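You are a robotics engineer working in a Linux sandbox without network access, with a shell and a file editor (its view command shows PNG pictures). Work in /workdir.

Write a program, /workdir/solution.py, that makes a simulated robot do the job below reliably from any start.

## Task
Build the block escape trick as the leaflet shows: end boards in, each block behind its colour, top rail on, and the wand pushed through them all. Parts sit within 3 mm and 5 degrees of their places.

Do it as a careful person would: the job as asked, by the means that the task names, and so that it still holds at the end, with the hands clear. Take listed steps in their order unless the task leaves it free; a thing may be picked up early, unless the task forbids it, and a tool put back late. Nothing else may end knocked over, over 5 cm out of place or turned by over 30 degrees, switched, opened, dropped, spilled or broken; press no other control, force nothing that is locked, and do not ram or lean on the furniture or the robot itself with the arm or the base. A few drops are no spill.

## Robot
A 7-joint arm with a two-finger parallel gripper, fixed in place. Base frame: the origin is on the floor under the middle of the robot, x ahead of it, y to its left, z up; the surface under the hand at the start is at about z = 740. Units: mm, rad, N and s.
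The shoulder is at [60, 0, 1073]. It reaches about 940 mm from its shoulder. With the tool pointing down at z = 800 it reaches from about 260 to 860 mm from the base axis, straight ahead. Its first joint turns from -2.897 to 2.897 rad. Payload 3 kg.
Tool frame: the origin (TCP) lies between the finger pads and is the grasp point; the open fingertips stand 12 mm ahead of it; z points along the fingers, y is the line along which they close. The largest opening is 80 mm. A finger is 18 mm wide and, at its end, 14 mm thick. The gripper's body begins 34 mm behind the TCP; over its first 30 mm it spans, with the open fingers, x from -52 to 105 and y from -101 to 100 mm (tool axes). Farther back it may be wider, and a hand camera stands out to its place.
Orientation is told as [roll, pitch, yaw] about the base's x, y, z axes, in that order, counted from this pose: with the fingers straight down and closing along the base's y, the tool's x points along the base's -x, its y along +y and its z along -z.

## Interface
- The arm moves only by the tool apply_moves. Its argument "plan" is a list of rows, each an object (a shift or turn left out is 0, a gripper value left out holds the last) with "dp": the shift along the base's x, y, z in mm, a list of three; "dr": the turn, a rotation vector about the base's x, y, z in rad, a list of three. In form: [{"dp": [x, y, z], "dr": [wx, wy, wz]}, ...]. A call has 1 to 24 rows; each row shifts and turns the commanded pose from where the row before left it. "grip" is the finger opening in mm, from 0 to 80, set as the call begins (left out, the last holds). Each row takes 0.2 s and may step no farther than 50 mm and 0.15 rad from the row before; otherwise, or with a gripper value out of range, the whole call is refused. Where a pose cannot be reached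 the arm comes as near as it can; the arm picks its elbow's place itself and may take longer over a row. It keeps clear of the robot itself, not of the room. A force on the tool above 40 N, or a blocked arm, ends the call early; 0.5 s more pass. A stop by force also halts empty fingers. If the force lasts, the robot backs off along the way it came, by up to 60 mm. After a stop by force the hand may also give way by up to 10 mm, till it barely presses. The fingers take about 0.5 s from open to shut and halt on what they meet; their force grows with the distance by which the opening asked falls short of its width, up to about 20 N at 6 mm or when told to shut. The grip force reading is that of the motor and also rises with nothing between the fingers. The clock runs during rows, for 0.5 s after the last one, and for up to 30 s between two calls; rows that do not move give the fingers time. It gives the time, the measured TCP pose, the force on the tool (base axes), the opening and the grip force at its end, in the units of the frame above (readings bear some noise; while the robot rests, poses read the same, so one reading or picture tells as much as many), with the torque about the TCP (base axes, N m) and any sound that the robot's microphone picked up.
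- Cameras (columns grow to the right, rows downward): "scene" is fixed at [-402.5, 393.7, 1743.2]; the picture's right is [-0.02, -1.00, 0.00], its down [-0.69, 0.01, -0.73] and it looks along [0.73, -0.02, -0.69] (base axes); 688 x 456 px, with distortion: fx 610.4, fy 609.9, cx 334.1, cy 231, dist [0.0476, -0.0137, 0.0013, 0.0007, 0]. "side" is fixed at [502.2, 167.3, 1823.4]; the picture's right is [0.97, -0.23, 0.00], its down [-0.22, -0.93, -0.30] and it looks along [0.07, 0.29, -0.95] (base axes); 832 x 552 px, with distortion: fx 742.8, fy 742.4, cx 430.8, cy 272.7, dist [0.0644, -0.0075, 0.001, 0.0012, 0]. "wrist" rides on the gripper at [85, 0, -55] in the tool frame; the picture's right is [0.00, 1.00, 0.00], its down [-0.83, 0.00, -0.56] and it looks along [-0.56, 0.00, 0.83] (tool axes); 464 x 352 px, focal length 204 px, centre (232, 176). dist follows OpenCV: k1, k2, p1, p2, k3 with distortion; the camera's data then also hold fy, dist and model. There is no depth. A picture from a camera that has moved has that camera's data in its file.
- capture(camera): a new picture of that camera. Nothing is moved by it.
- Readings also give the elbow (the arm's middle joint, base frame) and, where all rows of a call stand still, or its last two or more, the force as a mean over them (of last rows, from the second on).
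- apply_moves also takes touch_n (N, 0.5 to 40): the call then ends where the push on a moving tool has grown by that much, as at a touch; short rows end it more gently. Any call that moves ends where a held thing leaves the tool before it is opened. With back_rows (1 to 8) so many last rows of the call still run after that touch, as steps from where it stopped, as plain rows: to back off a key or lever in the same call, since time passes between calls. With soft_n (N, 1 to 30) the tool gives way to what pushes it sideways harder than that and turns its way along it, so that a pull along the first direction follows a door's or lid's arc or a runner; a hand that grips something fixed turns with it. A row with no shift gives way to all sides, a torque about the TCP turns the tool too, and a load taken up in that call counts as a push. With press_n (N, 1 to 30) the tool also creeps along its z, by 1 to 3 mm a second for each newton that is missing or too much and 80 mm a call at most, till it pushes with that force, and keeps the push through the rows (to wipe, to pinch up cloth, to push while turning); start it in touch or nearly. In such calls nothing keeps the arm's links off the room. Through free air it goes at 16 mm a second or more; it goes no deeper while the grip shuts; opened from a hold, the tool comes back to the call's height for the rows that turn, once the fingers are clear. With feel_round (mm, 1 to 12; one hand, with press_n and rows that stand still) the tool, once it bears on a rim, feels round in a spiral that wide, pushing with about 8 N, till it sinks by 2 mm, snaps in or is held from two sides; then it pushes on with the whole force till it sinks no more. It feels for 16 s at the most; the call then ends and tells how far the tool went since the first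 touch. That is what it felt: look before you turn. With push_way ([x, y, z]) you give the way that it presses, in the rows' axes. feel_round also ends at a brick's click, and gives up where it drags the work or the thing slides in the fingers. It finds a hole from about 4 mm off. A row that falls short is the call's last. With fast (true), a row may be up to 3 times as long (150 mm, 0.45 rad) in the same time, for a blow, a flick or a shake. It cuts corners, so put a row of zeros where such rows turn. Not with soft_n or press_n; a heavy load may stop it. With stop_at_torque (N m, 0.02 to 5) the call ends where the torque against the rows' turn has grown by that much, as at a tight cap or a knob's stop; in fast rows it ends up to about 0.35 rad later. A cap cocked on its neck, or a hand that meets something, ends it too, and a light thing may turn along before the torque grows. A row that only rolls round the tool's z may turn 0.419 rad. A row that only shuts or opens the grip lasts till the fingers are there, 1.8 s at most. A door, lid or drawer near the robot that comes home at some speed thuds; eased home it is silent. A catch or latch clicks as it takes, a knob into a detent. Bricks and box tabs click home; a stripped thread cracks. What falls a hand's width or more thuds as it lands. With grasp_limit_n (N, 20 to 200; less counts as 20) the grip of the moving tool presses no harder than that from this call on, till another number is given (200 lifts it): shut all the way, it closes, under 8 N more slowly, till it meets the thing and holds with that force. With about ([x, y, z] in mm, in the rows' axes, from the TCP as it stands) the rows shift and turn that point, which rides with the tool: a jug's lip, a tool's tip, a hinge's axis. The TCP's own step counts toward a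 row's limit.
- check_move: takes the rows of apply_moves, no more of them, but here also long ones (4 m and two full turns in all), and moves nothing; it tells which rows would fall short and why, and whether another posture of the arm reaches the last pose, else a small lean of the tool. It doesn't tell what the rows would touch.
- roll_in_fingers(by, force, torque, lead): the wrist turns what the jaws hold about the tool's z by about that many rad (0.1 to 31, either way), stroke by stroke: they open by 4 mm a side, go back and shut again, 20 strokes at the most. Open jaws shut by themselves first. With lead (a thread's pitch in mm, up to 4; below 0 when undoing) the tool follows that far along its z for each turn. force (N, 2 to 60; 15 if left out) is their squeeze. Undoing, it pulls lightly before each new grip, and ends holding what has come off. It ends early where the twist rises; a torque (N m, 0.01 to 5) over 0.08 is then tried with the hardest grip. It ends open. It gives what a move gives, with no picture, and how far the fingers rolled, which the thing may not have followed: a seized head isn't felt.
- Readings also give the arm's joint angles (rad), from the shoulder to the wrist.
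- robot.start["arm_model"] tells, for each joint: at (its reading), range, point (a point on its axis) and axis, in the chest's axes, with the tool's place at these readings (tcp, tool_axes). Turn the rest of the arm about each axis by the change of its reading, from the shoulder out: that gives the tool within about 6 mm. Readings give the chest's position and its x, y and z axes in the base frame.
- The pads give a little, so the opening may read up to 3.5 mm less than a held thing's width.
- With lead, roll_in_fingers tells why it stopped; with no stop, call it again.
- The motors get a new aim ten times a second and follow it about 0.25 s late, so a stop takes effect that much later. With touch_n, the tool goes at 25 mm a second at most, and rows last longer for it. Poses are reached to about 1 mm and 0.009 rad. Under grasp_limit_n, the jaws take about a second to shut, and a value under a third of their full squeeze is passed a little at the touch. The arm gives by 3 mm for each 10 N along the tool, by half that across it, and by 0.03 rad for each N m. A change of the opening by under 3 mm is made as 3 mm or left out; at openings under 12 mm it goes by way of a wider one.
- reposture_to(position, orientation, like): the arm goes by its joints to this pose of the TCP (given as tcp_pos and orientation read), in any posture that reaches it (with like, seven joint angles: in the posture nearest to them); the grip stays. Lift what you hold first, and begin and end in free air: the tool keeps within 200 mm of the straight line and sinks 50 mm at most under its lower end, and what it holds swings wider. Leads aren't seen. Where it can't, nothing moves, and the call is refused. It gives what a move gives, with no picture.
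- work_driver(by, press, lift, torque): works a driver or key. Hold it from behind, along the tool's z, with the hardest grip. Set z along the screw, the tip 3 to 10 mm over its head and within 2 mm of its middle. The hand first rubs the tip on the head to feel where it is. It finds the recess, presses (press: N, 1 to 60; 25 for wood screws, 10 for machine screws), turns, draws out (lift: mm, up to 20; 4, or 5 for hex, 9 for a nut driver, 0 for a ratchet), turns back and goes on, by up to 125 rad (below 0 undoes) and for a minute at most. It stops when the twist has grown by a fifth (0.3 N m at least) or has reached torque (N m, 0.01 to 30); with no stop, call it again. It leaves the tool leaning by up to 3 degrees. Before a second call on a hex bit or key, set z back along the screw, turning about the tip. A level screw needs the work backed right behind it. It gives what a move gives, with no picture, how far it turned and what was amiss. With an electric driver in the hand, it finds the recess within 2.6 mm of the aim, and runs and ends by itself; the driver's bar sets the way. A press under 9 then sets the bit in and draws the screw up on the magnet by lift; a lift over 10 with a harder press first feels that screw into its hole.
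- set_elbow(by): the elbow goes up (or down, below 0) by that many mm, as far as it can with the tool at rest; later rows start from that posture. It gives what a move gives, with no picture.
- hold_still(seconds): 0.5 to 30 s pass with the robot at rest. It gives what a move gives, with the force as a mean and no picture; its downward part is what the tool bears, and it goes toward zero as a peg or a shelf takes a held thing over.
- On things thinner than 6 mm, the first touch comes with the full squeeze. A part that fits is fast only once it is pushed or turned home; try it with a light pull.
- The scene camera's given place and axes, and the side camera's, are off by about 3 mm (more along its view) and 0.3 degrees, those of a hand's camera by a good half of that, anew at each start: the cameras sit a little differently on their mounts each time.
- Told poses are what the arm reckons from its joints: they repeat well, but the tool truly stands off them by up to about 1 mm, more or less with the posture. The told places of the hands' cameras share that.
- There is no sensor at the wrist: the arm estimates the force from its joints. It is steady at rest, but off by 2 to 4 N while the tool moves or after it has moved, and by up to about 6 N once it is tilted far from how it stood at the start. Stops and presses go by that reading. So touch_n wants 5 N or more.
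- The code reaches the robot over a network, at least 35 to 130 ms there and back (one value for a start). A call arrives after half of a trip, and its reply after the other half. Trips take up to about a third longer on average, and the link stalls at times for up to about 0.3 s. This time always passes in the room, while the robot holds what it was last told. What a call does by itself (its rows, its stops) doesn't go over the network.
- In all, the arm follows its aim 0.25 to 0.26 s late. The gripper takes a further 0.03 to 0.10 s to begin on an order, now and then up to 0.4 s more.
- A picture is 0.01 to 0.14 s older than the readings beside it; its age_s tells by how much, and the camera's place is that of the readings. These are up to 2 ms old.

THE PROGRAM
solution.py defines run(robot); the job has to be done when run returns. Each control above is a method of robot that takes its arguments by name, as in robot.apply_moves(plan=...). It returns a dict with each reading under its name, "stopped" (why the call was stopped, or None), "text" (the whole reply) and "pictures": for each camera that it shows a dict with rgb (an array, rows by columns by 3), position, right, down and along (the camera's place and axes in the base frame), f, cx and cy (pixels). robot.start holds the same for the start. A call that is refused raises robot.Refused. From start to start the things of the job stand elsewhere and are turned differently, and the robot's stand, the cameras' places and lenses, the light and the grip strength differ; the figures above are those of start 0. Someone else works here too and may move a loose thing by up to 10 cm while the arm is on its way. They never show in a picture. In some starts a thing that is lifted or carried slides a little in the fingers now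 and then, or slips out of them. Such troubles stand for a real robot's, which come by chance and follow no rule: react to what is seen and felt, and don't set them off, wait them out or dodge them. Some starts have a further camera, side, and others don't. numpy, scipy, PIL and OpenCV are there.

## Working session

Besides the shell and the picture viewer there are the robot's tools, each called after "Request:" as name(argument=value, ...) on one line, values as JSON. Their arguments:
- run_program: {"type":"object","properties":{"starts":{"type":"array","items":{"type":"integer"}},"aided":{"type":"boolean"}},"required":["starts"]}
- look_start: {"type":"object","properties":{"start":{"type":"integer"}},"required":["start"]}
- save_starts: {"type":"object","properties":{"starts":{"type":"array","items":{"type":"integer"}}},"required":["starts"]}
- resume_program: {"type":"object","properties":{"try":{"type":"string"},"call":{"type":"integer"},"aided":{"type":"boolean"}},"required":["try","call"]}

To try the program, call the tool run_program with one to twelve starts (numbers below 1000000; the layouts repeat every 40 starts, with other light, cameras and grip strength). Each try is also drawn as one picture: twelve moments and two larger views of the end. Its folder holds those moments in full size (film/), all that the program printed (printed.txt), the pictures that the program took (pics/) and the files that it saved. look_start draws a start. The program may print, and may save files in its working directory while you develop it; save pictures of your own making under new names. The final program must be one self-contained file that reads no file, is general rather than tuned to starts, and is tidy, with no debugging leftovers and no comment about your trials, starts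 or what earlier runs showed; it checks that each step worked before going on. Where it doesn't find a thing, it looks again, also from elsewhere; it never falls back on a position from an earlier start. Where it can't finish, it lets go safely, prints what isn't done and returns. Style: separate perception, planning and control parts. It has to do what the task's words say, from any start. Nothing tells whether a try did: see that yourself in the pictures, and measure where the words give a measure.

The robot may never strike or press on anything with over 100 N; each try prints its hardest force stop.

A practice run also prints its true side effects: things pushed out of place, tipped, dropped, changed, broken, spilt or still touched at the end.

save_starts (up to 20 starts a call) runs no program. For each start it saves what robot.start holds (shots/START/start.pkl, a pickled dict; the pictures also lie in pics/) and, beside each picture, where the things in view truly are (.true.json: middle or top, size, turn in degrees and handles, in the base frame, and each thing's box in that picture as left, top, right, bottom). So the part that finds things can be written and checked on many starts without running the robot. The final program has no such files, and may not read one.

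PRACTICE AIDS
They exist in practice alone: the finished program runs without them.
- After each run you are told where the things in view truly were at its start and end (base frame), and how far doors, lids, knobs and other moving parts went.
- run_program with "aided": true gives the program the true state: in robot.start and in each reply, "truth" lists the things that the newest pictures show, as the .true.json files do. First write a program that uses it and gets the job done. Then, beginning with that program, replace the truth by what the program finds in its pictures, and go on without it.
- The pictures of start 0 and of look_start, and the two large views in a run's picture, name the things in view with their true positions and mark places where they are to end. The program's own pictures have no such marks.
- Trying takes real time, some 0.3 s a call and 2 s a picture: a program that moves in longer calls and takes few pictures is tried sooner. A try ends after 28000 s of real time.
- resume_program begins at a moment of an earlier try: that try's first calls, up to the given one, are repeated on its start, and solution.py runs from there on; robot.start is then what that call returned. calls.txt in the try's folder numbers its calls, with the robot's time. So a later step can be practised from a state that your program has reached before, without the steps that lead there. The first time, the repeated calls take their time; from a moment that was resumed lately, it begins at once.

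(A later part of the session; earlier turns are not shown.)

View /workdir/v/a.png

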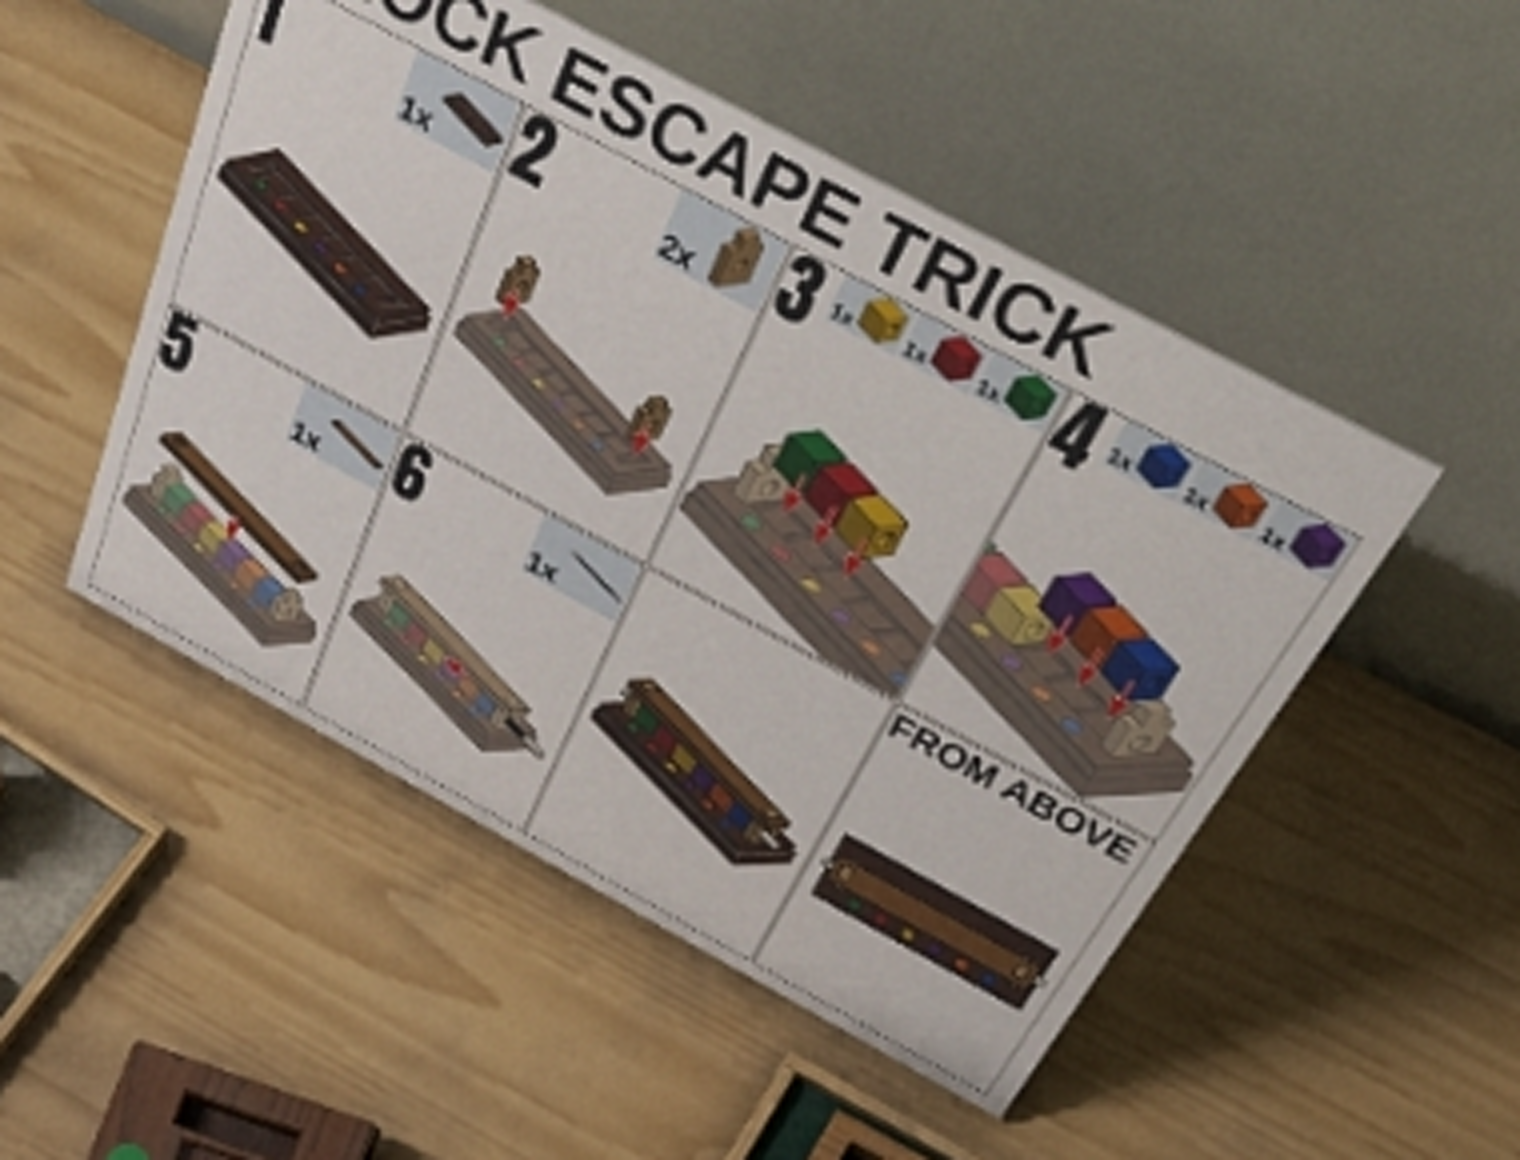

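View /workdir/v/side0.png

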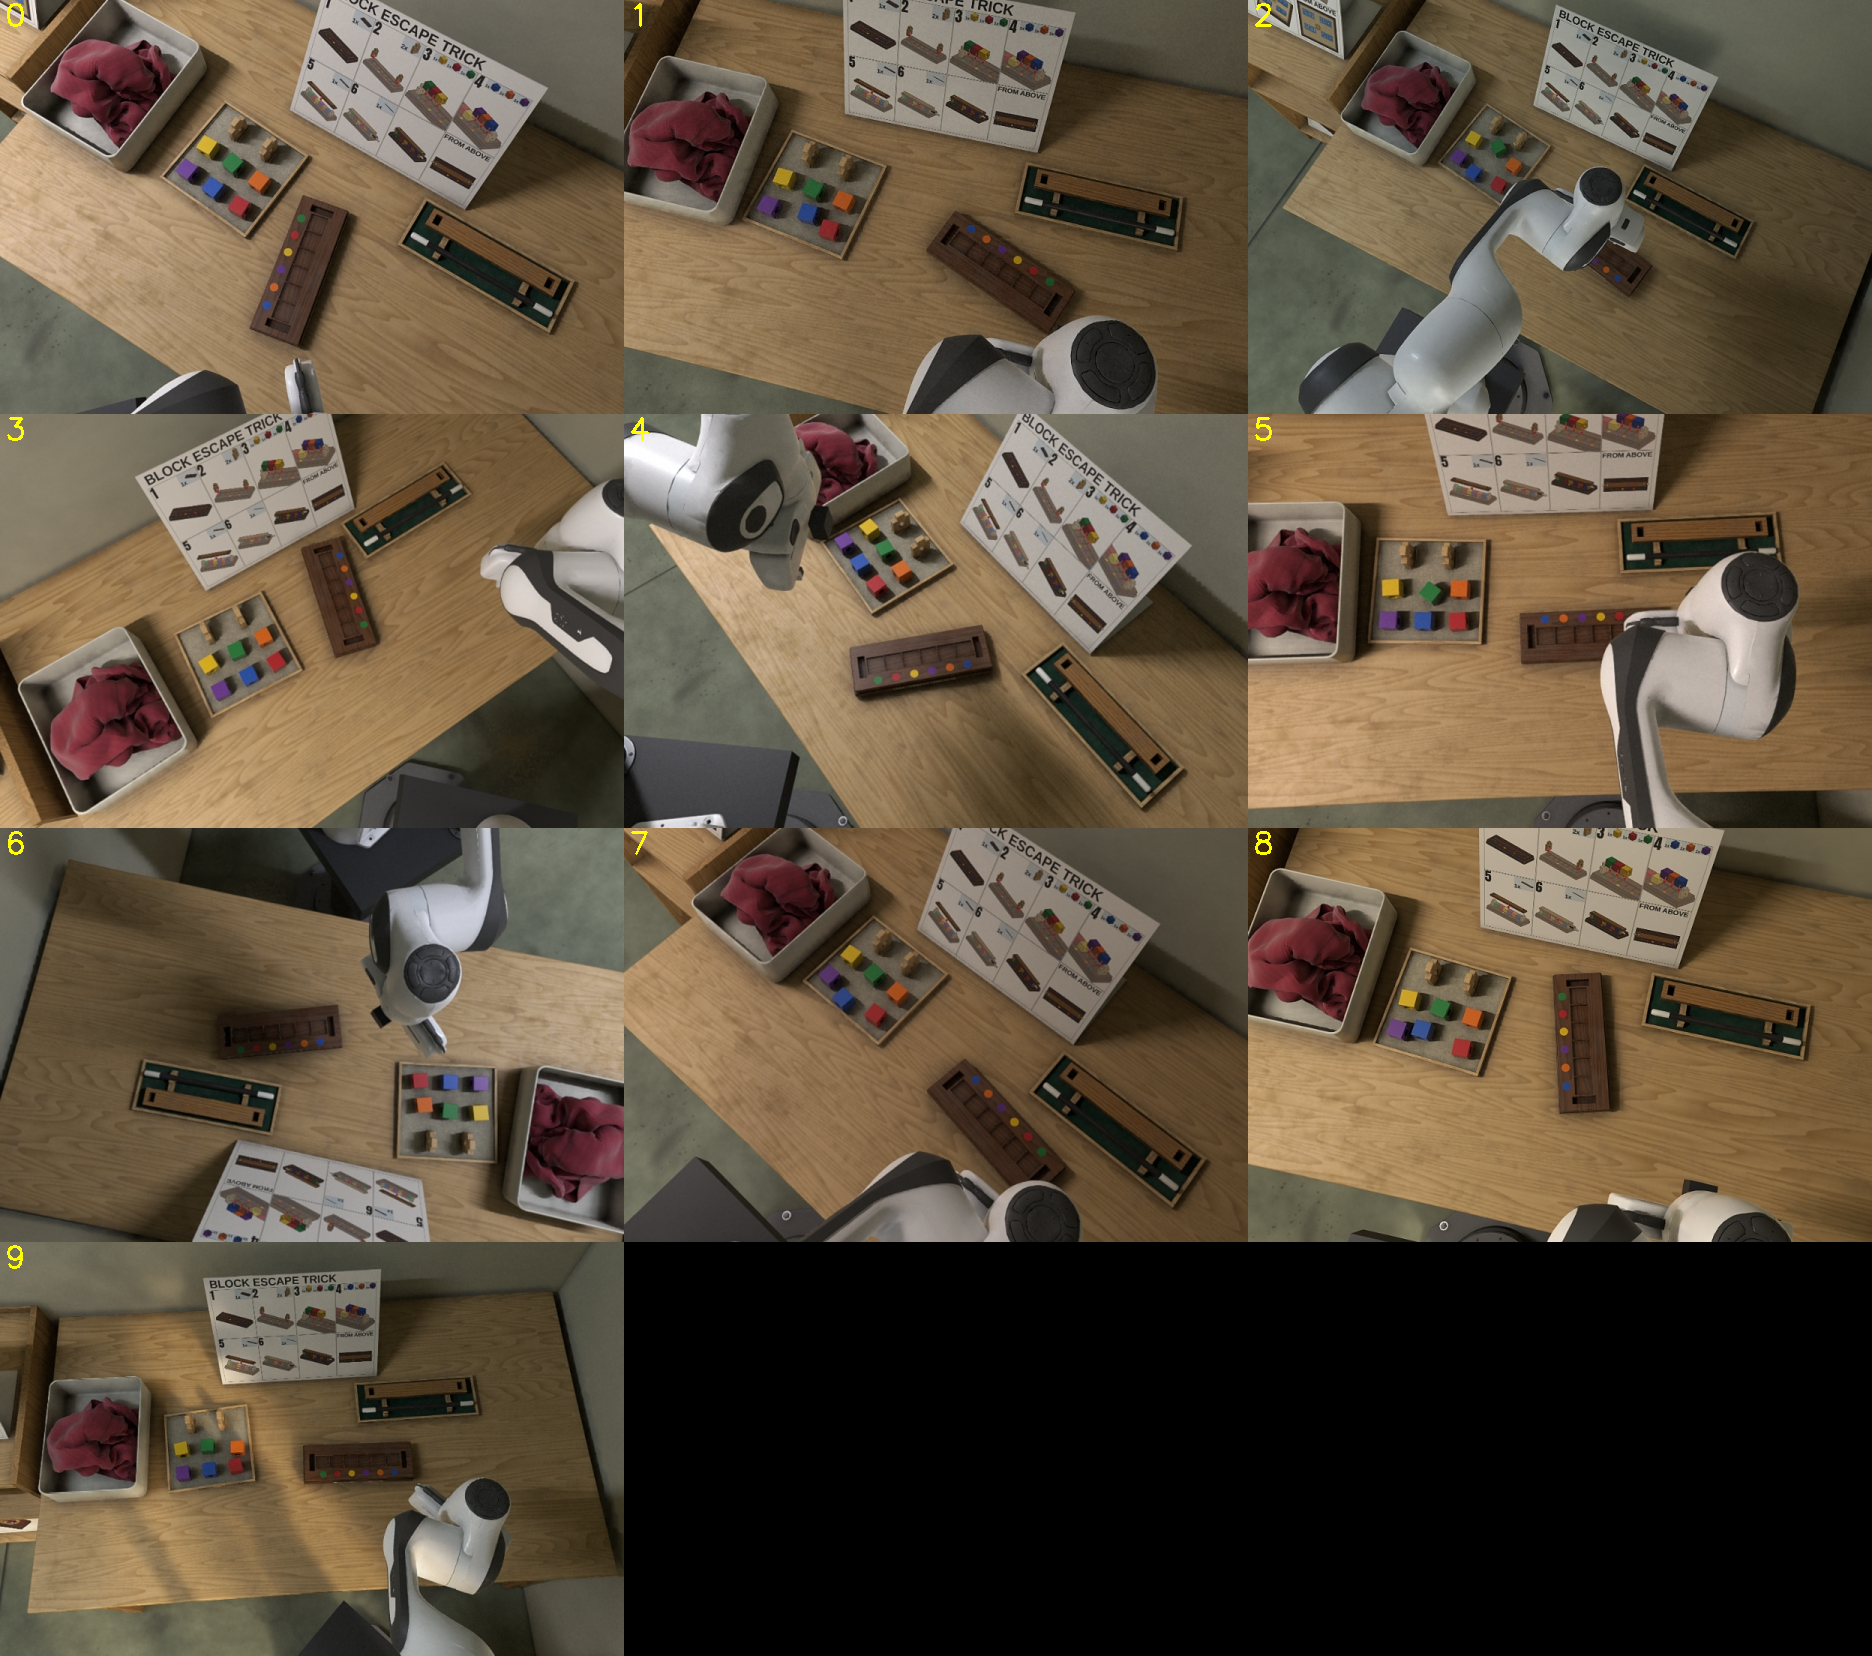

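```bash
cd /workdir; cat > tabl.py <<'E'
import pickle, json, numpy as np
names={}
for i in range(40):
    s=pickle.load(open(f'shots/{i}/start.pkl','rb'))
    th={}
    for c in ['scene','side','wrist']:
        for t in json.load(open(f'shots/{i}/pics/000_{c}.true.json'))['things']:
            th[(t['name'],tuple(t.get('centre',t.get('top',[0]))))]=t
            names.setdefault((t['name'],str(t.get('size'))),(i,t))
    print(i, [int(x) for x in s['tcp_pos']], list(s['pictures']),[int(x) for x in s['pictures']['scene']['position']], ' '.join(f"{t['name'][:2]}{[int(x) for x in t.get('centre',[])[:2]]}{t.get('yaw',0):.0f}".replace(' ','') for t in th.values() if t['name'][:2] in ('we','en','to') or 'purple' in t['name'] or 'wand' in t['name']))
for k,v in names.items(): print(k,v)
E
python3 tabl.py
```

```text
0 [476, 91, 1050] ['scene', 'wrist', 'side'] [-402, 393, 1743] we[506,374]-124 pu[328,619]-49 en[444,686]-49 en[497,626]-49 to[871,320]-45 bl[836,284]-45
1 [345, -154, 1066] ['scene', 'wrist', 'side'] [324, 717, 1488] we[539,-74]69 pu[554,397]-98 en[680,353]-98 en[669,274]-98 to[742,-240]-90 bl[692,-240]-90
2 [495, -138, 1027] ['scene', 'wrist', 'side'] [377, 705, 1382] we[518,-148]-100 pu[565,285]-98 en[691,242]-98 en[681,163]-98 to[740,-315]-92 bl[690,-313]-92 wa[718,-314]-92
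3 [518, 85, 987] ['scene', 'wrist', 'side'] [-482, 593, 2242] we[523,428]28 pu[252,632]-50 en[370,695]-50 en[421,634]-50 to[800,320]-45 bl[765,284]-45 wa[785,304]-45
4 [214, 457, 1093] ['scene', 'wrist', 'side'] [-402, 818, 1788] we[384,420]17 pu[182,672]-49 en[298,738]-49 en[351,678]-49 to[758,353]-46 bl[722,318]-46
5 [482, -75, 1053] ['scene', 'wrist', 'side'] [76, 559, 1551] we[539,54]91 pu[577,445]-93 en[707,413]-93 en[703,333]-93 to[745,-167]-89 bl[695,-168]-89 wa[723,-167]-89
6 [277, 467, 986] ['scene', 'wrist', 'side'] [-119, 691, 1626] we[482,355]153 pu[171,696]-36 en[268,788]-36 en[333,741]-36 to[713,406]-44 bl[678,370]-44
7 [413, -300, 988] ['scene', 'wrist', 'side'] [338, 425, 1648] we[564,-174]82 pu[584,284]-90 en[715,257]-90 en[715,177]-90 to[742,-340]-90 bl[692,-340]-90 wa[720,-340]-90
8 [328, -303, 1087] ['scene', 'wrist', 'side'] [145, 730, 1765] we[603,-118]-164 pu[545,236]-94 en[674,201]-94 en[668,121]-94 to[742,-390]-90 bl[692,-390]-90
9 [386, 140, 998] ['scene', 'wrist', 'side'] [563, -100, 1630] we[444,411]-47 pu[127,720]-40 en[232,804]-40 en[293,752]-40 to[699,427]-44 bl[664,391]-44
10 [-57, 409, 1029] ['scene', 'wrist', 'side'] [-435, 898, 1747] we[490,527]-160 pu[237,703]-47 en[350,773]-47 en[405,715]-47 to[787,397]-47 bl[751,363]-47
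11 [248, 382, 1055] ['scene', 'wrist', 'side'] [-196, 660, 1555] we[501,457]-39 pu[180,746]162 en[260,836]-26 en[332,800]-26 to[717,468]-45 bl[682,432]-45
12 [216, 490, 1070] ['scene', 'wrist', 'side'] [637, -215, 1654] we[619,261]-46 pu[267,566]-36 en[366,656]-36 en[430,609]-36 to[824,288]-42 bl[790,251]-42
13 [477, 88, 1049] ['scene', 'wrist', 'side'] [-94, 439, 1685] we[388,417]-169 pu[187,671]-44 en[297,747]-44 en[354,691]-44 to[757,358]-43 bl[722,321]-43
14 [502, -27, 1049] ['scene', 'wrist', 'side'] [-105, 554, 2295] we[564,-81]5 pu[568,243]-94 en[697,209]-94 en[692,129]-94 to[742,-390]-90 bl[692,-390]-90
15 [311, 439, 1020] ['scene', 'wrist', 'side'] [582, -272, 1523] we[477,423]157 pu[236,683]-39 en[338,769]-39 en[401,719]-39 to[799,390]-47 bl[763,355]-47
16 [397, 87, 1052] ['scene', 'wrist', 'side'] [75, 941, 1684] we[565,107]156 pu[542,411]-88 en[674,390]-88 en[677,311]-88 to[739,-208]-91 bl[689,-207]-91
17 [381, 299, 990] ['scene', 'wrist', 'side'] [207, 737, 1479] we[608,73]-9 pu[584,437]-104 en[705,381]-104 en[686,303]-104 to[787,-262]-88 bl[737,-263]-88
18 [442, 199, 1042] ['scene', 'wrist', 'side'] [217, -453, 1627] we[526,4]-101 pu[547,408]-83 en[680,398]-83 en[690,319]-83 to[742,-190]-90 bl[692,-190]-90
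19 [214, 458, 1051] ['scene', 'wrist', 'side'] [488, -171, 1621] we[376,480]19 pu[173,718]-48 en[288,786]-48 en[342,726]-48 to[729,385]-48 bl[691,351]-48
20 [466, 304, 1039] ['scene', 'wrist', 'side'] [-269, 649, 1425] we[440,465]15 pu[209,700]-45 en[321,774]-45 en[377,717]-45 to[800,390]-45 bl[765,355]-45 wa[785,375]-45
21 [133, 540, 1072] ['scene', 'wrist', 'side'] [431, -143, 1622] we[364,485]-45 pu[114,737]-50 en[231,801]-50 en[283,740]-50 to[694,426]-45 bl[659,390]-45
22 [260, 484, 1087] ['scene', 'wrist', 'side'] [612, -229, 1664] we[620,297]-36 pu[311,642]86 en[419,712]-49 en[472,652]-49 to[889,292]-48 bl[852,259]-48
23 [409, 381, 1002] ['scene', 'wrist', 'side'] [-518, 789, 1712] we[406,429]-130 pu[152,695]-39 en[255,780]-39 en[317,729]-39 to[730,390]-45 bl[694,355]-45 wa[714,375]-45
24 [419, 169, 1060] ['scene', 'wrist', 'side'] [-233, 570, 1950] we[544,330]-58 pu[223,619]-42 en[330,699]-42 en[389,646]-42 to[800,320]-45 bl[765,284]-45
25 [507, -54, 1041] ['scene', 'wrist', 'side'] [45, 556, 1488] we[544,-2]80 pu[566,407]-93 en[696,375]-93 en[692,295]-93 to[745,-190]-90 bl[695,-190]-90 wa[723,-190]-90
26 [283, 440, 1024] ['scene', 'wrist', 'side'] [560, -314, 1563] we[476,445]-127 pu[252,663]-43 en[360,741]-43 en[419,687]-43 to[861,329]-43 bl[827,292]-43
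27 [543, -96, 1078] ['scene', 'wrist', 'side'] [88, 717, 1795] we[524,-76]-126 pu[579,277]-95 en[707,239]-95 en[700,159]-95 to[742,-340]-90 bl[692,-340]-90 wa[720,-340]-90
28 [449, 195, 1001] ['scene', 'wrist', 'side'] [90, -514, 1487] we[554,111]24 pu[559,421]-94 en[688,387]-94 en[683,307]-94 to[742,-190]-90 bl[692,-190]-90
29 [-5, 484, 1081] ['scene', 'wrist', 'side'] [-248, 807, 1423] we[507,413]-63 pu[224,737]-57 en[349,786]-57 en[392,718]-57 to[751,445]-45 bl[716,410]-45
30 [256, 410, 1021] ['scene', 'wrist', 'side'] [553, -477, 1411] we[496,306]-85 pu[271,592]-46 en[383,665]-46 en[438,607]-46 to[836,284]-45 bl[800,249]-45
31 [482, 208, 1024] ['scene', 'wrist', 'side'] [111, 678, 1393] we[554,4]75 pu[554,401]-91 en[685,373]-91 en[684,293]-91 to[742,-190]-90 bl[692,-190]-90
32 [112, 367, 1059] ['scene', 'wrist', 'side'] [571, -458, 1421] we[528,317]138 pu[258,598]-53 en[378,655]-53 en[426,591]-53 to[836,284]-45 bl[800,249]-45
33 [460, -219, 1030] ['scene', 'wrist', 'side'] [-129, 1015, 2121] we[528,-63]-99 pu[541,417]102 en[692,407]-84 en[701,328]-84 to[738,-211]-90 bl[688,-211]-90 wa[716,-211]-90
34 [452, 175, 1035] ['scene', 'wrist', 'side'] [113, -660, 1587] we[518,-170]118 pu[572,197]-87 en[704,178]-87 en[709,98]-87 to[741,-414]-87 bl[691,-416]-87
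35 [490, 269, 1054] ['scene', 'wrist', 'side'] [91, -555, 1577] we[516,51]165 pu[564,336]-90 en[695,310]-90 en[695,230]-90 to[737,-306]-88 bl[687,-308]-88
36 [382, 144, 1002] ['scene', 'wrist', 'side'] [-54, 673, 1673] we[356,486]-154 pu[170,708]-46 en[282,780]-46 en[338,722]-46 to[729,384]-43 bl[695,347]-43
37 [349, 437, 1052] ['scene', 'wrist', 'side'] [173, 691, 1976] we[543,-51]-88 pu[564,286]-90 en[695,260]-90 en[695,180]-90 to[745,-299]-89 bl[695,-299]-89
38 [423, 270, 1090] ['scene', 'wrist', 'side'] [-492, 658, 1655] we[447,397]-154 pu[233,614]-43 en[340,693]-43 en[399,639]-43 to[800,320]-45 bl[765,284]-45
39 [453, -109, 1036] ['scene', 'wrist', 'side'] [204, 455, 1644] we[517,-10]52 pu[539,344]-91 en[669,317]-91 en[669,237]-91 to[745,-276]-90 bl[695,-276]-90 wa[723,-276]-90
('weighted plinth', '[280.0, 100.0, 30.0]') (0, {'name': 'weighted plinth', 'centre': [506.0, 374.0, 755.0], 'size': [280.0, 100.0, 30.0], 'yaw': -124.0, 'tilt': 0, 'foot_top_z': [740.0, 770.0], 'box': [273, 237, 405, 323]})
('green block', '[32.0, 32.0, 32.0]') (0, {'name': 'green block', 'centre': [420.0, 612.0, 762.0], 'size': [32.0, 32.0, 32.0], 'yaw': -54.0, 'tilt': 0, 'foot_top_z': [746.0, 778.0], 'box': [213, 295, 236, 321]})
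('red block', '[32.0, 32.0, 32.0]') (0, {'name': 'red block', 'centre': [415.0, 520.0, 762.0], 'size': [32.0, 32.0, 32.0], 'yaw': -43.0, 'tilt': 0, 'foot_top_z': [746.0, 778.0], 'box': [257, 296, 280, 321]})
('yellow block', '[32.0, 32.0, 32.0]') (0, {'name': 'yellow block', 'centre': [376.0, 662.0, 762.0], 'size': [32.0, 32.0, 32.0], 'yaw': -133.0, 'tilt': 0, 'foot_top_z': [746.0, 778.0], 'box': [185, 312, 209, 339]})
('purple block', '[32.0, 32.0, 32.0]') (0, {'name': 'purple block', 'centre': [328.0, 619.0, 762.0], 'size': [32.0, 32.0, 32.0], 'yaw': -49.0, 'tilt': 0, 'foot_top_z': [746.0, 778.0], 'box': [203, 330, 227, 358]})
('orange block', '[32.0, 32.0, 32.0]') (0, {'name': 'orange block', 'centre': [463.0, 562.0, 762.0], 'size': [32.0, 32.0, 32.0], 'yaw': 41.0, 'tilt': 0, 'foot_top_z': [746.0, 778.0], 'box': [239, 279, 261, 304]})
('blue block', '[32.0, 32.0, 32.0]') (0, {'name': 'blue block', 'centre': [372.0, 570.0, 762.0], 'size': [32.0, 32.0, 32.0], 'yaw': 41.0, 'tilt': 0, 'foot_top_z': [746.0, 778.0], 'box': [230, 312, 254, 339]})
('end board', '[12.0, 44.0, 57.0]') (0, {'name': 'end board', 'centre': [444.0, 686.0, 774.0], 'size': [12.0, 44.0, 57.0], 'yaw': -49.0, 'tilt': 0, 'foot_top_z': [746.0, 803.0], 'box': [180, 283, 200, 312]})
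('top rail', '[268.0, 38.0, 12.0]') (0, {'name': 'top rail', 'centre': [871.0, 320.0, 762.0], 'size': [268.0, 38.0, 12.0], 'yaw': -45.0, 'tilt': 0, 'foot_top_z': [756.0, 768.0], 'box': [314, 146, 394, 201]})
('black wand', '[294.0, 12.0, 12.0]') (0, {'name': 'black wand', 'centre': [836.0, 284.0, 762.0], 'size': [294.0, 12.0, 12.0], 'yaw': -45.0, 'tilt': 0, 'foot_top_z': [756.0, 768.0], 'box': [328, 155, 407, 209]})
('wand tray', '[320.0, 115.0, 22.0]') (2, {'name': 'wand tray', 'centre': [718.0, -314.0, 751.0], 'size': [320.0, 115.0, 22.0], 'yaw': -92.0, 'tilt': 0, 'foot_top_z': [740.0, 762.0], 'box': [229, 108, 335, 200]})
('block tray', '[220.0, 215.0, 13.0]') (4, {'name': 'block tray', 'centre': [276.0, 665.0, 746.0], 'size': [220.0, 215.0, 13.0], 'yaw': -49.0, 'tilt': 0, 'foot_top_z': [740.0, 753.0], 'box': [188, 262, 335, 387]})
('block escape leaflet', '[420.0, 193.0, 265.0]') (6, {'name': 'block escape leaflet', 'centre': [611.0, 725.0, 873.0], 'size': [420.0, 193.0, 265.0], 'yaw': -45.0, 'tilt': 0, 'foot_top_z': [740.0, 1005.0], 'box': [48, -3, 310, 289]})
('red t-shirt', 'None') (12, {'name': 'red t-shirt', 'centre': [189.0, 792.0, 790.0], 'corners': [[184.0, 653.0, 759.0], [313.0, 803.0, 748.0], [240.0, 908.0, 754.0], [68.0, 794.0, 814.0]], 'top_z': 885.0, 'own_corners': [[229.0, 692.0, 746.0], [219.0, 728.0, 745.0], [286.0, 752.0, 774.0], [276.0, 742.0, 748.0]], 'lies_open': 0.12, 'neck': [164.0, 849.0, 823.0], 'box': [176, 49, 276, 122]})
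('washing basket', '[300.0, 230.0, 85.0]') (12, {'name': 'washing basket', 'centre': [191.0, 799.0, 782.0], 'size': [300.0, 230.0, 85.0], 'yaw': -135.0, 'tilt': 0, 'foot_top_z': [740.0, 825.0], 'box': [153, 31, 307, 152]})
```

View /workdir/v/side10.png

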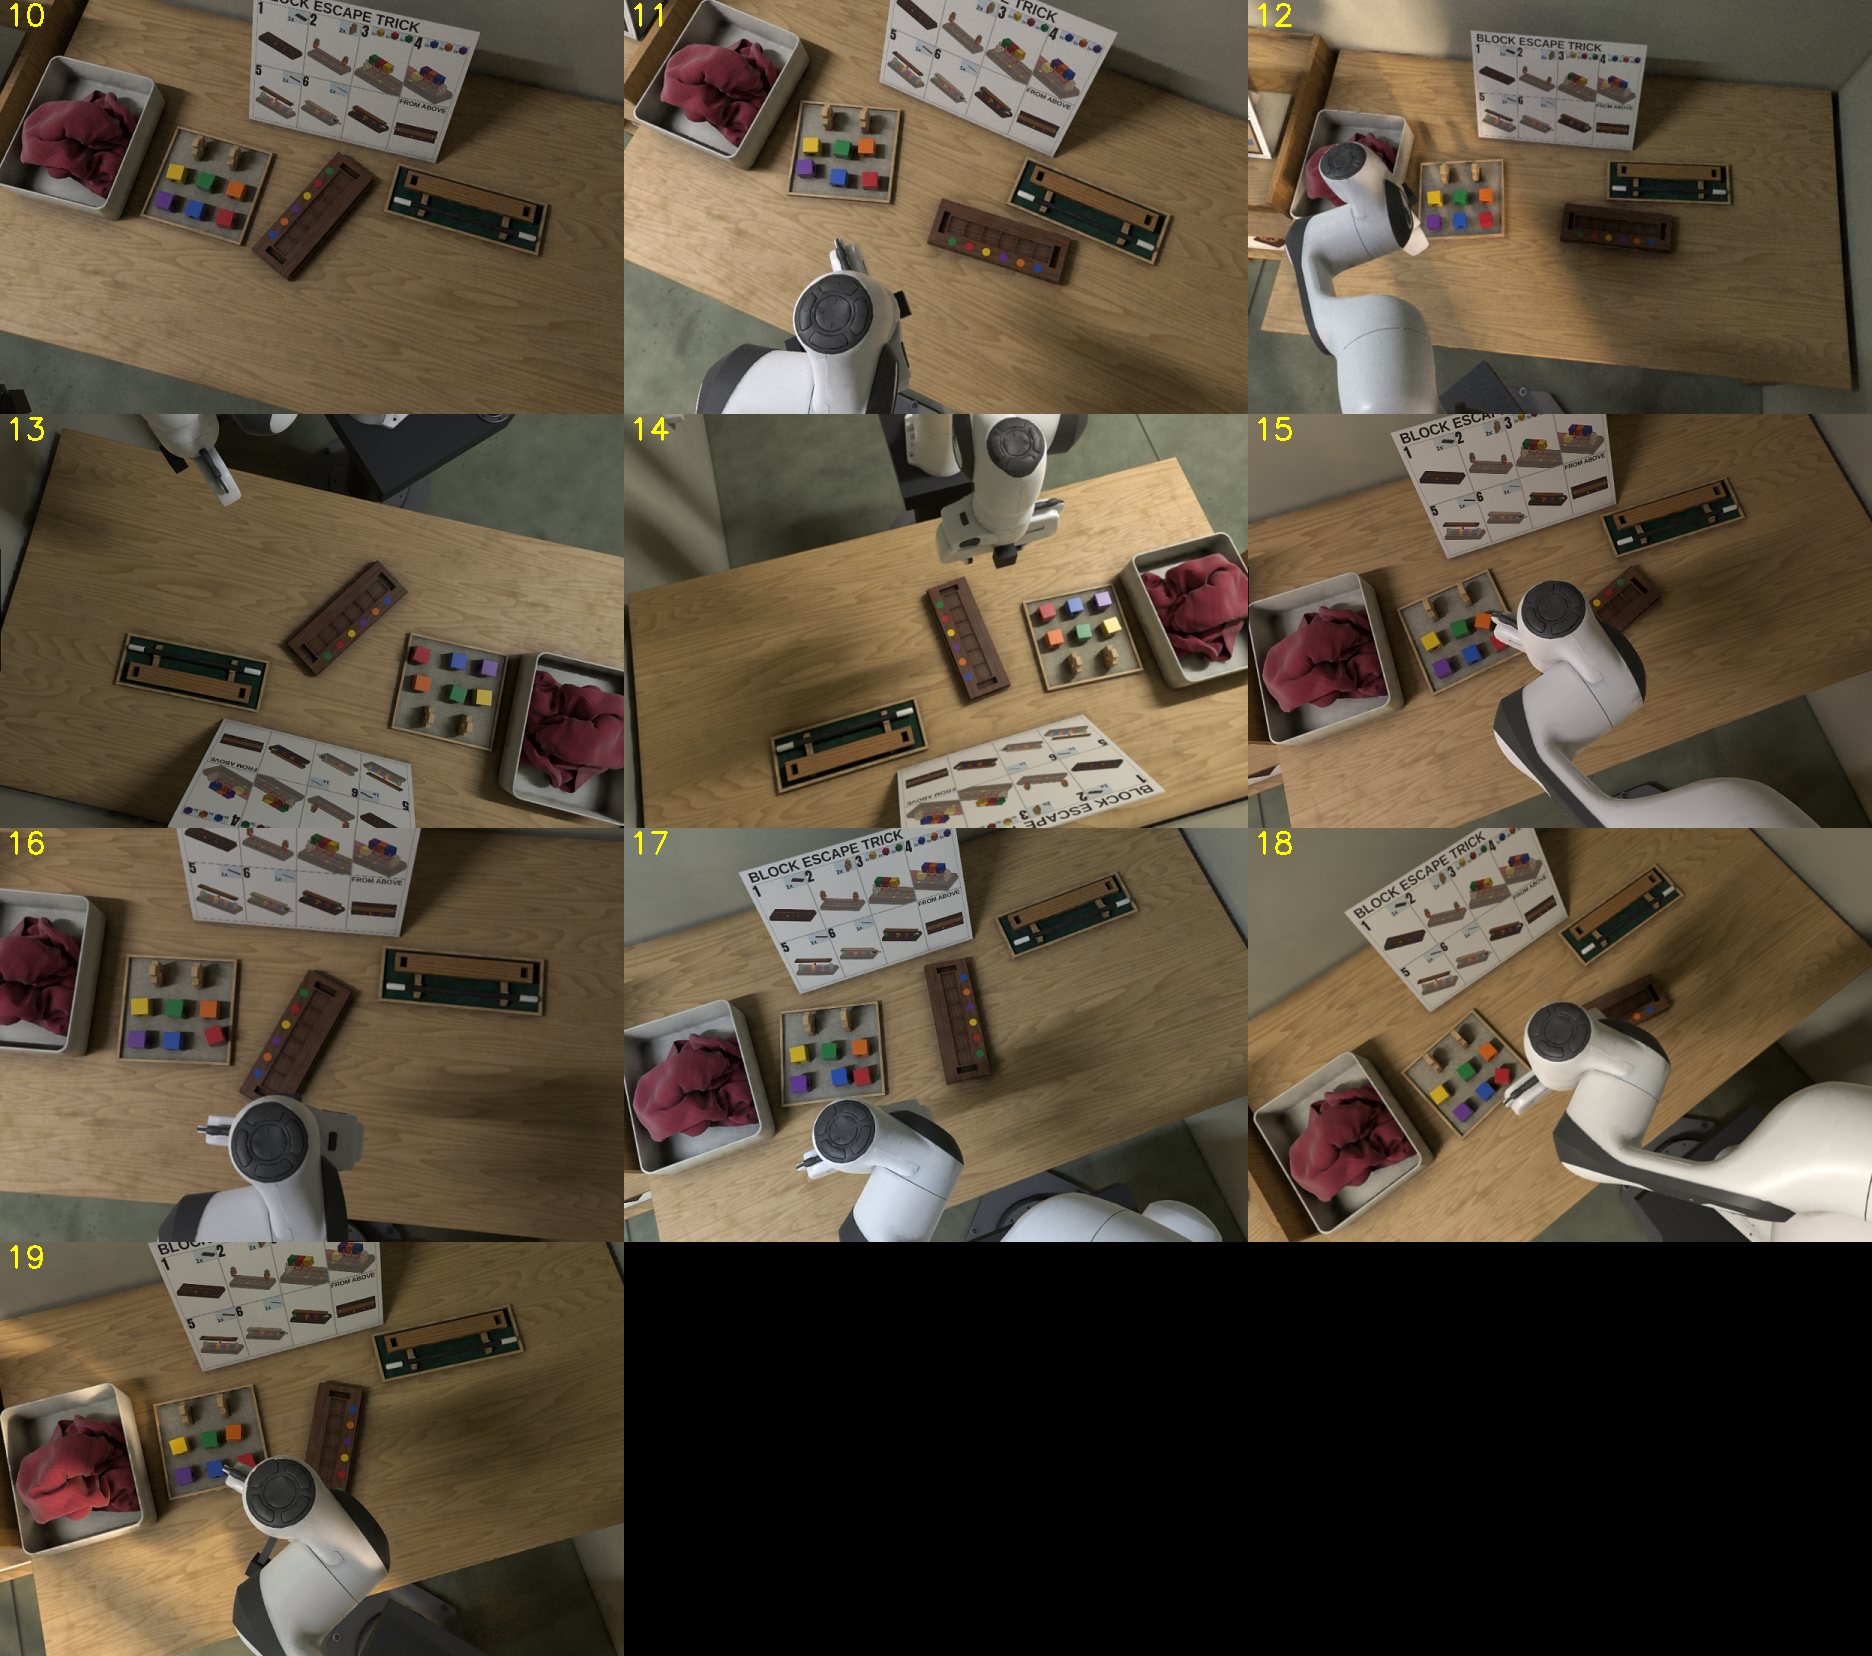

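Request:
look_start(start=5)

```text
clock: 0.0
tcp_pos: [482.2, -75.2, 1053.1]
orientation: [0.0, -0.003, 0.0]
force: [0.0, 0.0, 0.0]
moment: [0.0, 0.0, 0.0]
finger_gap: 80.0
grip_force: 0.2
joint angles: [-0.157, -0.339, -0.019, 2.482, -0.007, 0.997, -0.171]
elbow: [32.9, 3.0, 1398.0]
chest position: [-0.1, -0.2, 1073.0]
chest axes: [[1.0, 0.0004, 0.0], [-0.0004, 1.0, 0.0], [0.0, 0.0, 1.0]]
pictures: runs/003_start5/pics/000_scene.png, runs/003_start5/pics/000_wrist.png, runs/003_start5/pics/000_side.png
```

View /workdir/runs/003_start5/pics/000_wrist.png

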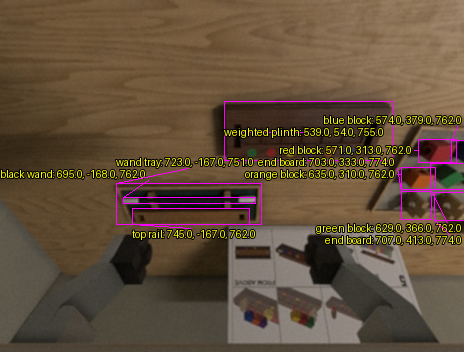

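```bash
cd /workdir; python3 -c "
import cv2, numpy as np
for k in range(0,40,20):
    ims=[cv2.resize(cv2.imread(f'shots/{i}/pics/000_scene.png'),(480,318),interpolation=cv2.INTER_AREA) for i in range(k,k+20)]
    for j,im in enumerate(ims): cv2.putText(im,str(k+j),(5,25),0,1,(0,255,255),2)
    cv2.imwrite(f'v/scene{k}.png',np.vstack([np.hstack(ims[r*4:r*4+4]) for r in range(5)]))
"
```

```text
(no output)
```

View /workdir/v/scene20.png

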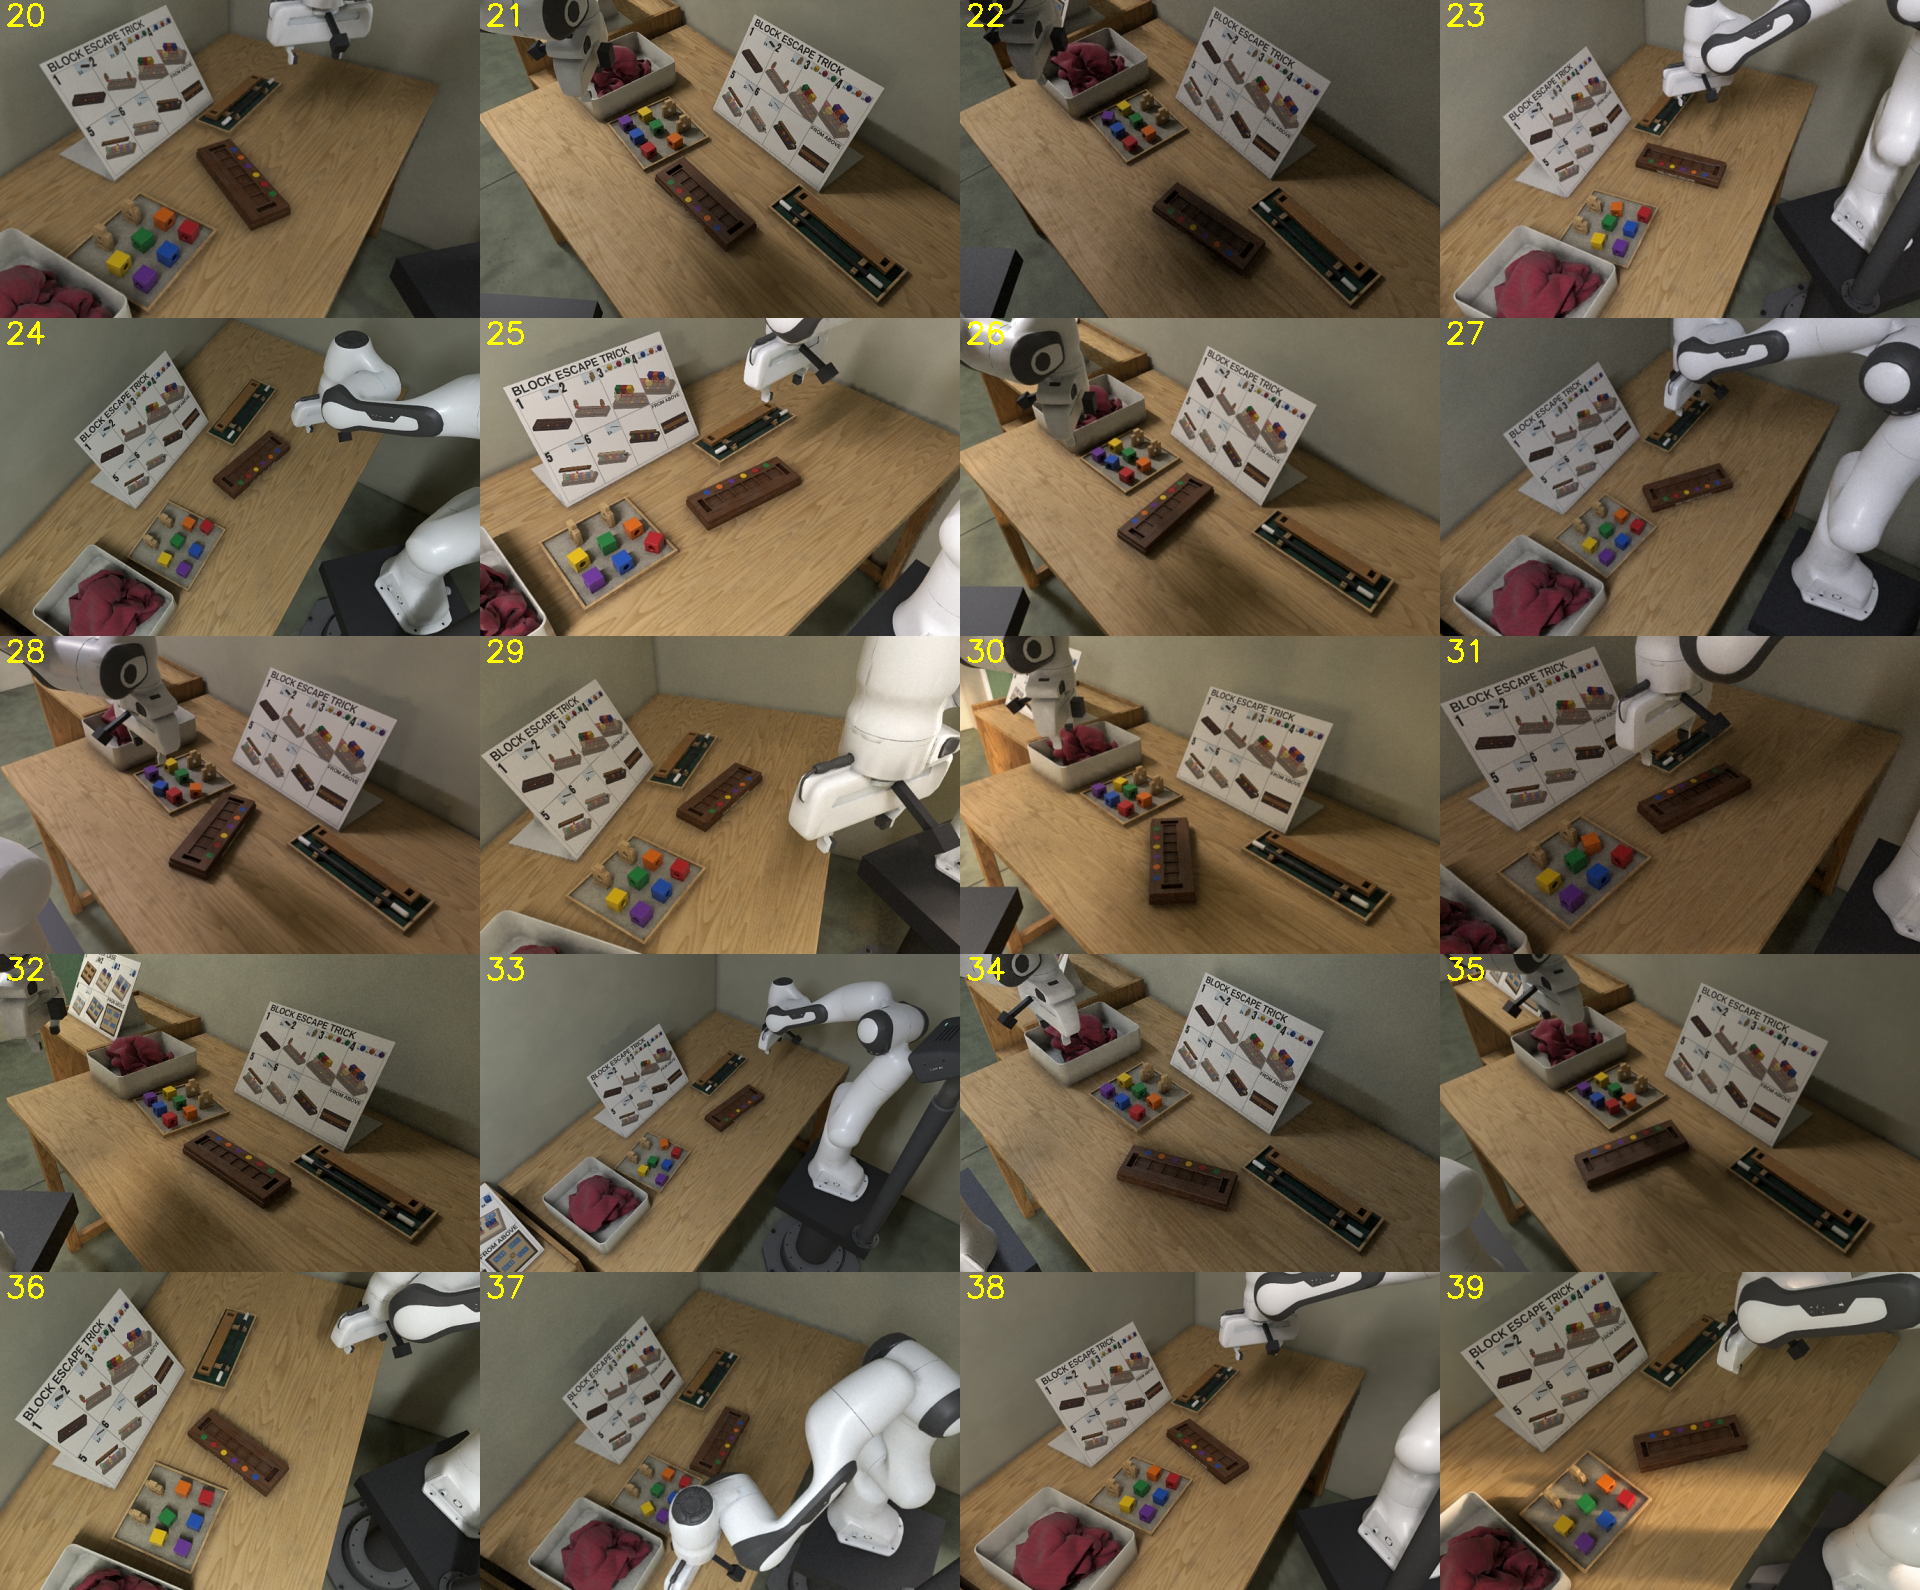

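```bash
cd /workdir; mkdir -p dev; cat > solution.py <<'E'
import numpy as np, pickle, os
from scipy.spatial.transform import Rotation as Rot
R0=np.diag([-1.,1,-1])
class A:
    def __init__(s,robot):
        s.r=robot; s.last=robot.start; s.p=np.array(s.last['tcp_pos']); s.R=Rot.from_euler('xyz',s.last['orientation']).as_matrix()@R0
    def go(s,p,R,**k):
        p=np.array(p,float); d=p-s.p; w=Rot.from_matrix(R@s.R.T).as_rotvec()
        n=int(max(np.linalg.norm(d)/45,np.linalg.norm(w)/0.14))+1
        rows=[{'dp':(d/n).tolist(),'dr':(w/n).tolist()}]*n
        while rows:
            s.last=s.r.apply_moves(plan=rows[:24],**k); rows=rows[24:]
        s.p=p; s.R=R
        print('go',np.round(p,1),s.last['tcp_pos'],s.last['orientation'],s.last['stopped'],s.last['force'],list(s.last['pictures']))
def tool(yaw,pitch=0):
    return Rot.from_euler('z',yaw,degrees=True).as_matrix()@Rot.from_euler('y',pitch,degrees=True).as_matrix()@R0
def run(robot):
    print(os.getcwd(), robot.start.keys())
    print(robot.start['truth'])
    a=A(robot)
    def look(target,dist,yaw,pitch):
        R=tool(yaw,pitch)
        ax=R@np.array([-.5629,0,.8265])
        cam=np.array(target)-ax*dist
        p=cam-R@np.array([85,0,-55.])
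        hi=max(p[2],a.p[2],880)
        a.go([a.p[0],a.p[1],hi],a.R); a.go([p[0],p[1],hi],R); a.go(p,R)
        c=robot.capture(camera='wrist')
        return c
    c=look([539,54,770],200,0,34)
    print(c['text']); print(a.last['text']); print(c.keys())
    for y in (-50,54,160):
        look([539,y,770],120,0,34)
    for y in (-60,54,168):
        look([530,y,770],120,0,0)
    look([539,130,770],120,90,0)
    look([539,-20,770],120,-90,0)
    look([704,333,785],130,-90,0)
    look([704,333,785],130,0,0)
    look([704,333,785],140,-45,0)
    look([571,313,770],130,-90,0)
    look([610,380,770],220,0,20)
    for y in (-270,-167,-60):
        look([720,y,765],130,0,0)
    look([720,-167,765],220,0,20)
    print(robot.check_move(plan=[{'dp':[300,0,0]}])['text'])
    print(robot.check_move(plan=[{'dp':[300,0,0]}]))
    robot.apply_moves(plan=[{'dp':[0,0,0]}]*3,grip=0)
    print(robot.capture(camera='wrist')['text'])
    print(robot.apply_moves(plan=[{'dp':[0,0,0]}]*3,grip=32)['text'])
    print(robot.capture(camera='wrist')['text'])
E
```

```text
(no output)
```

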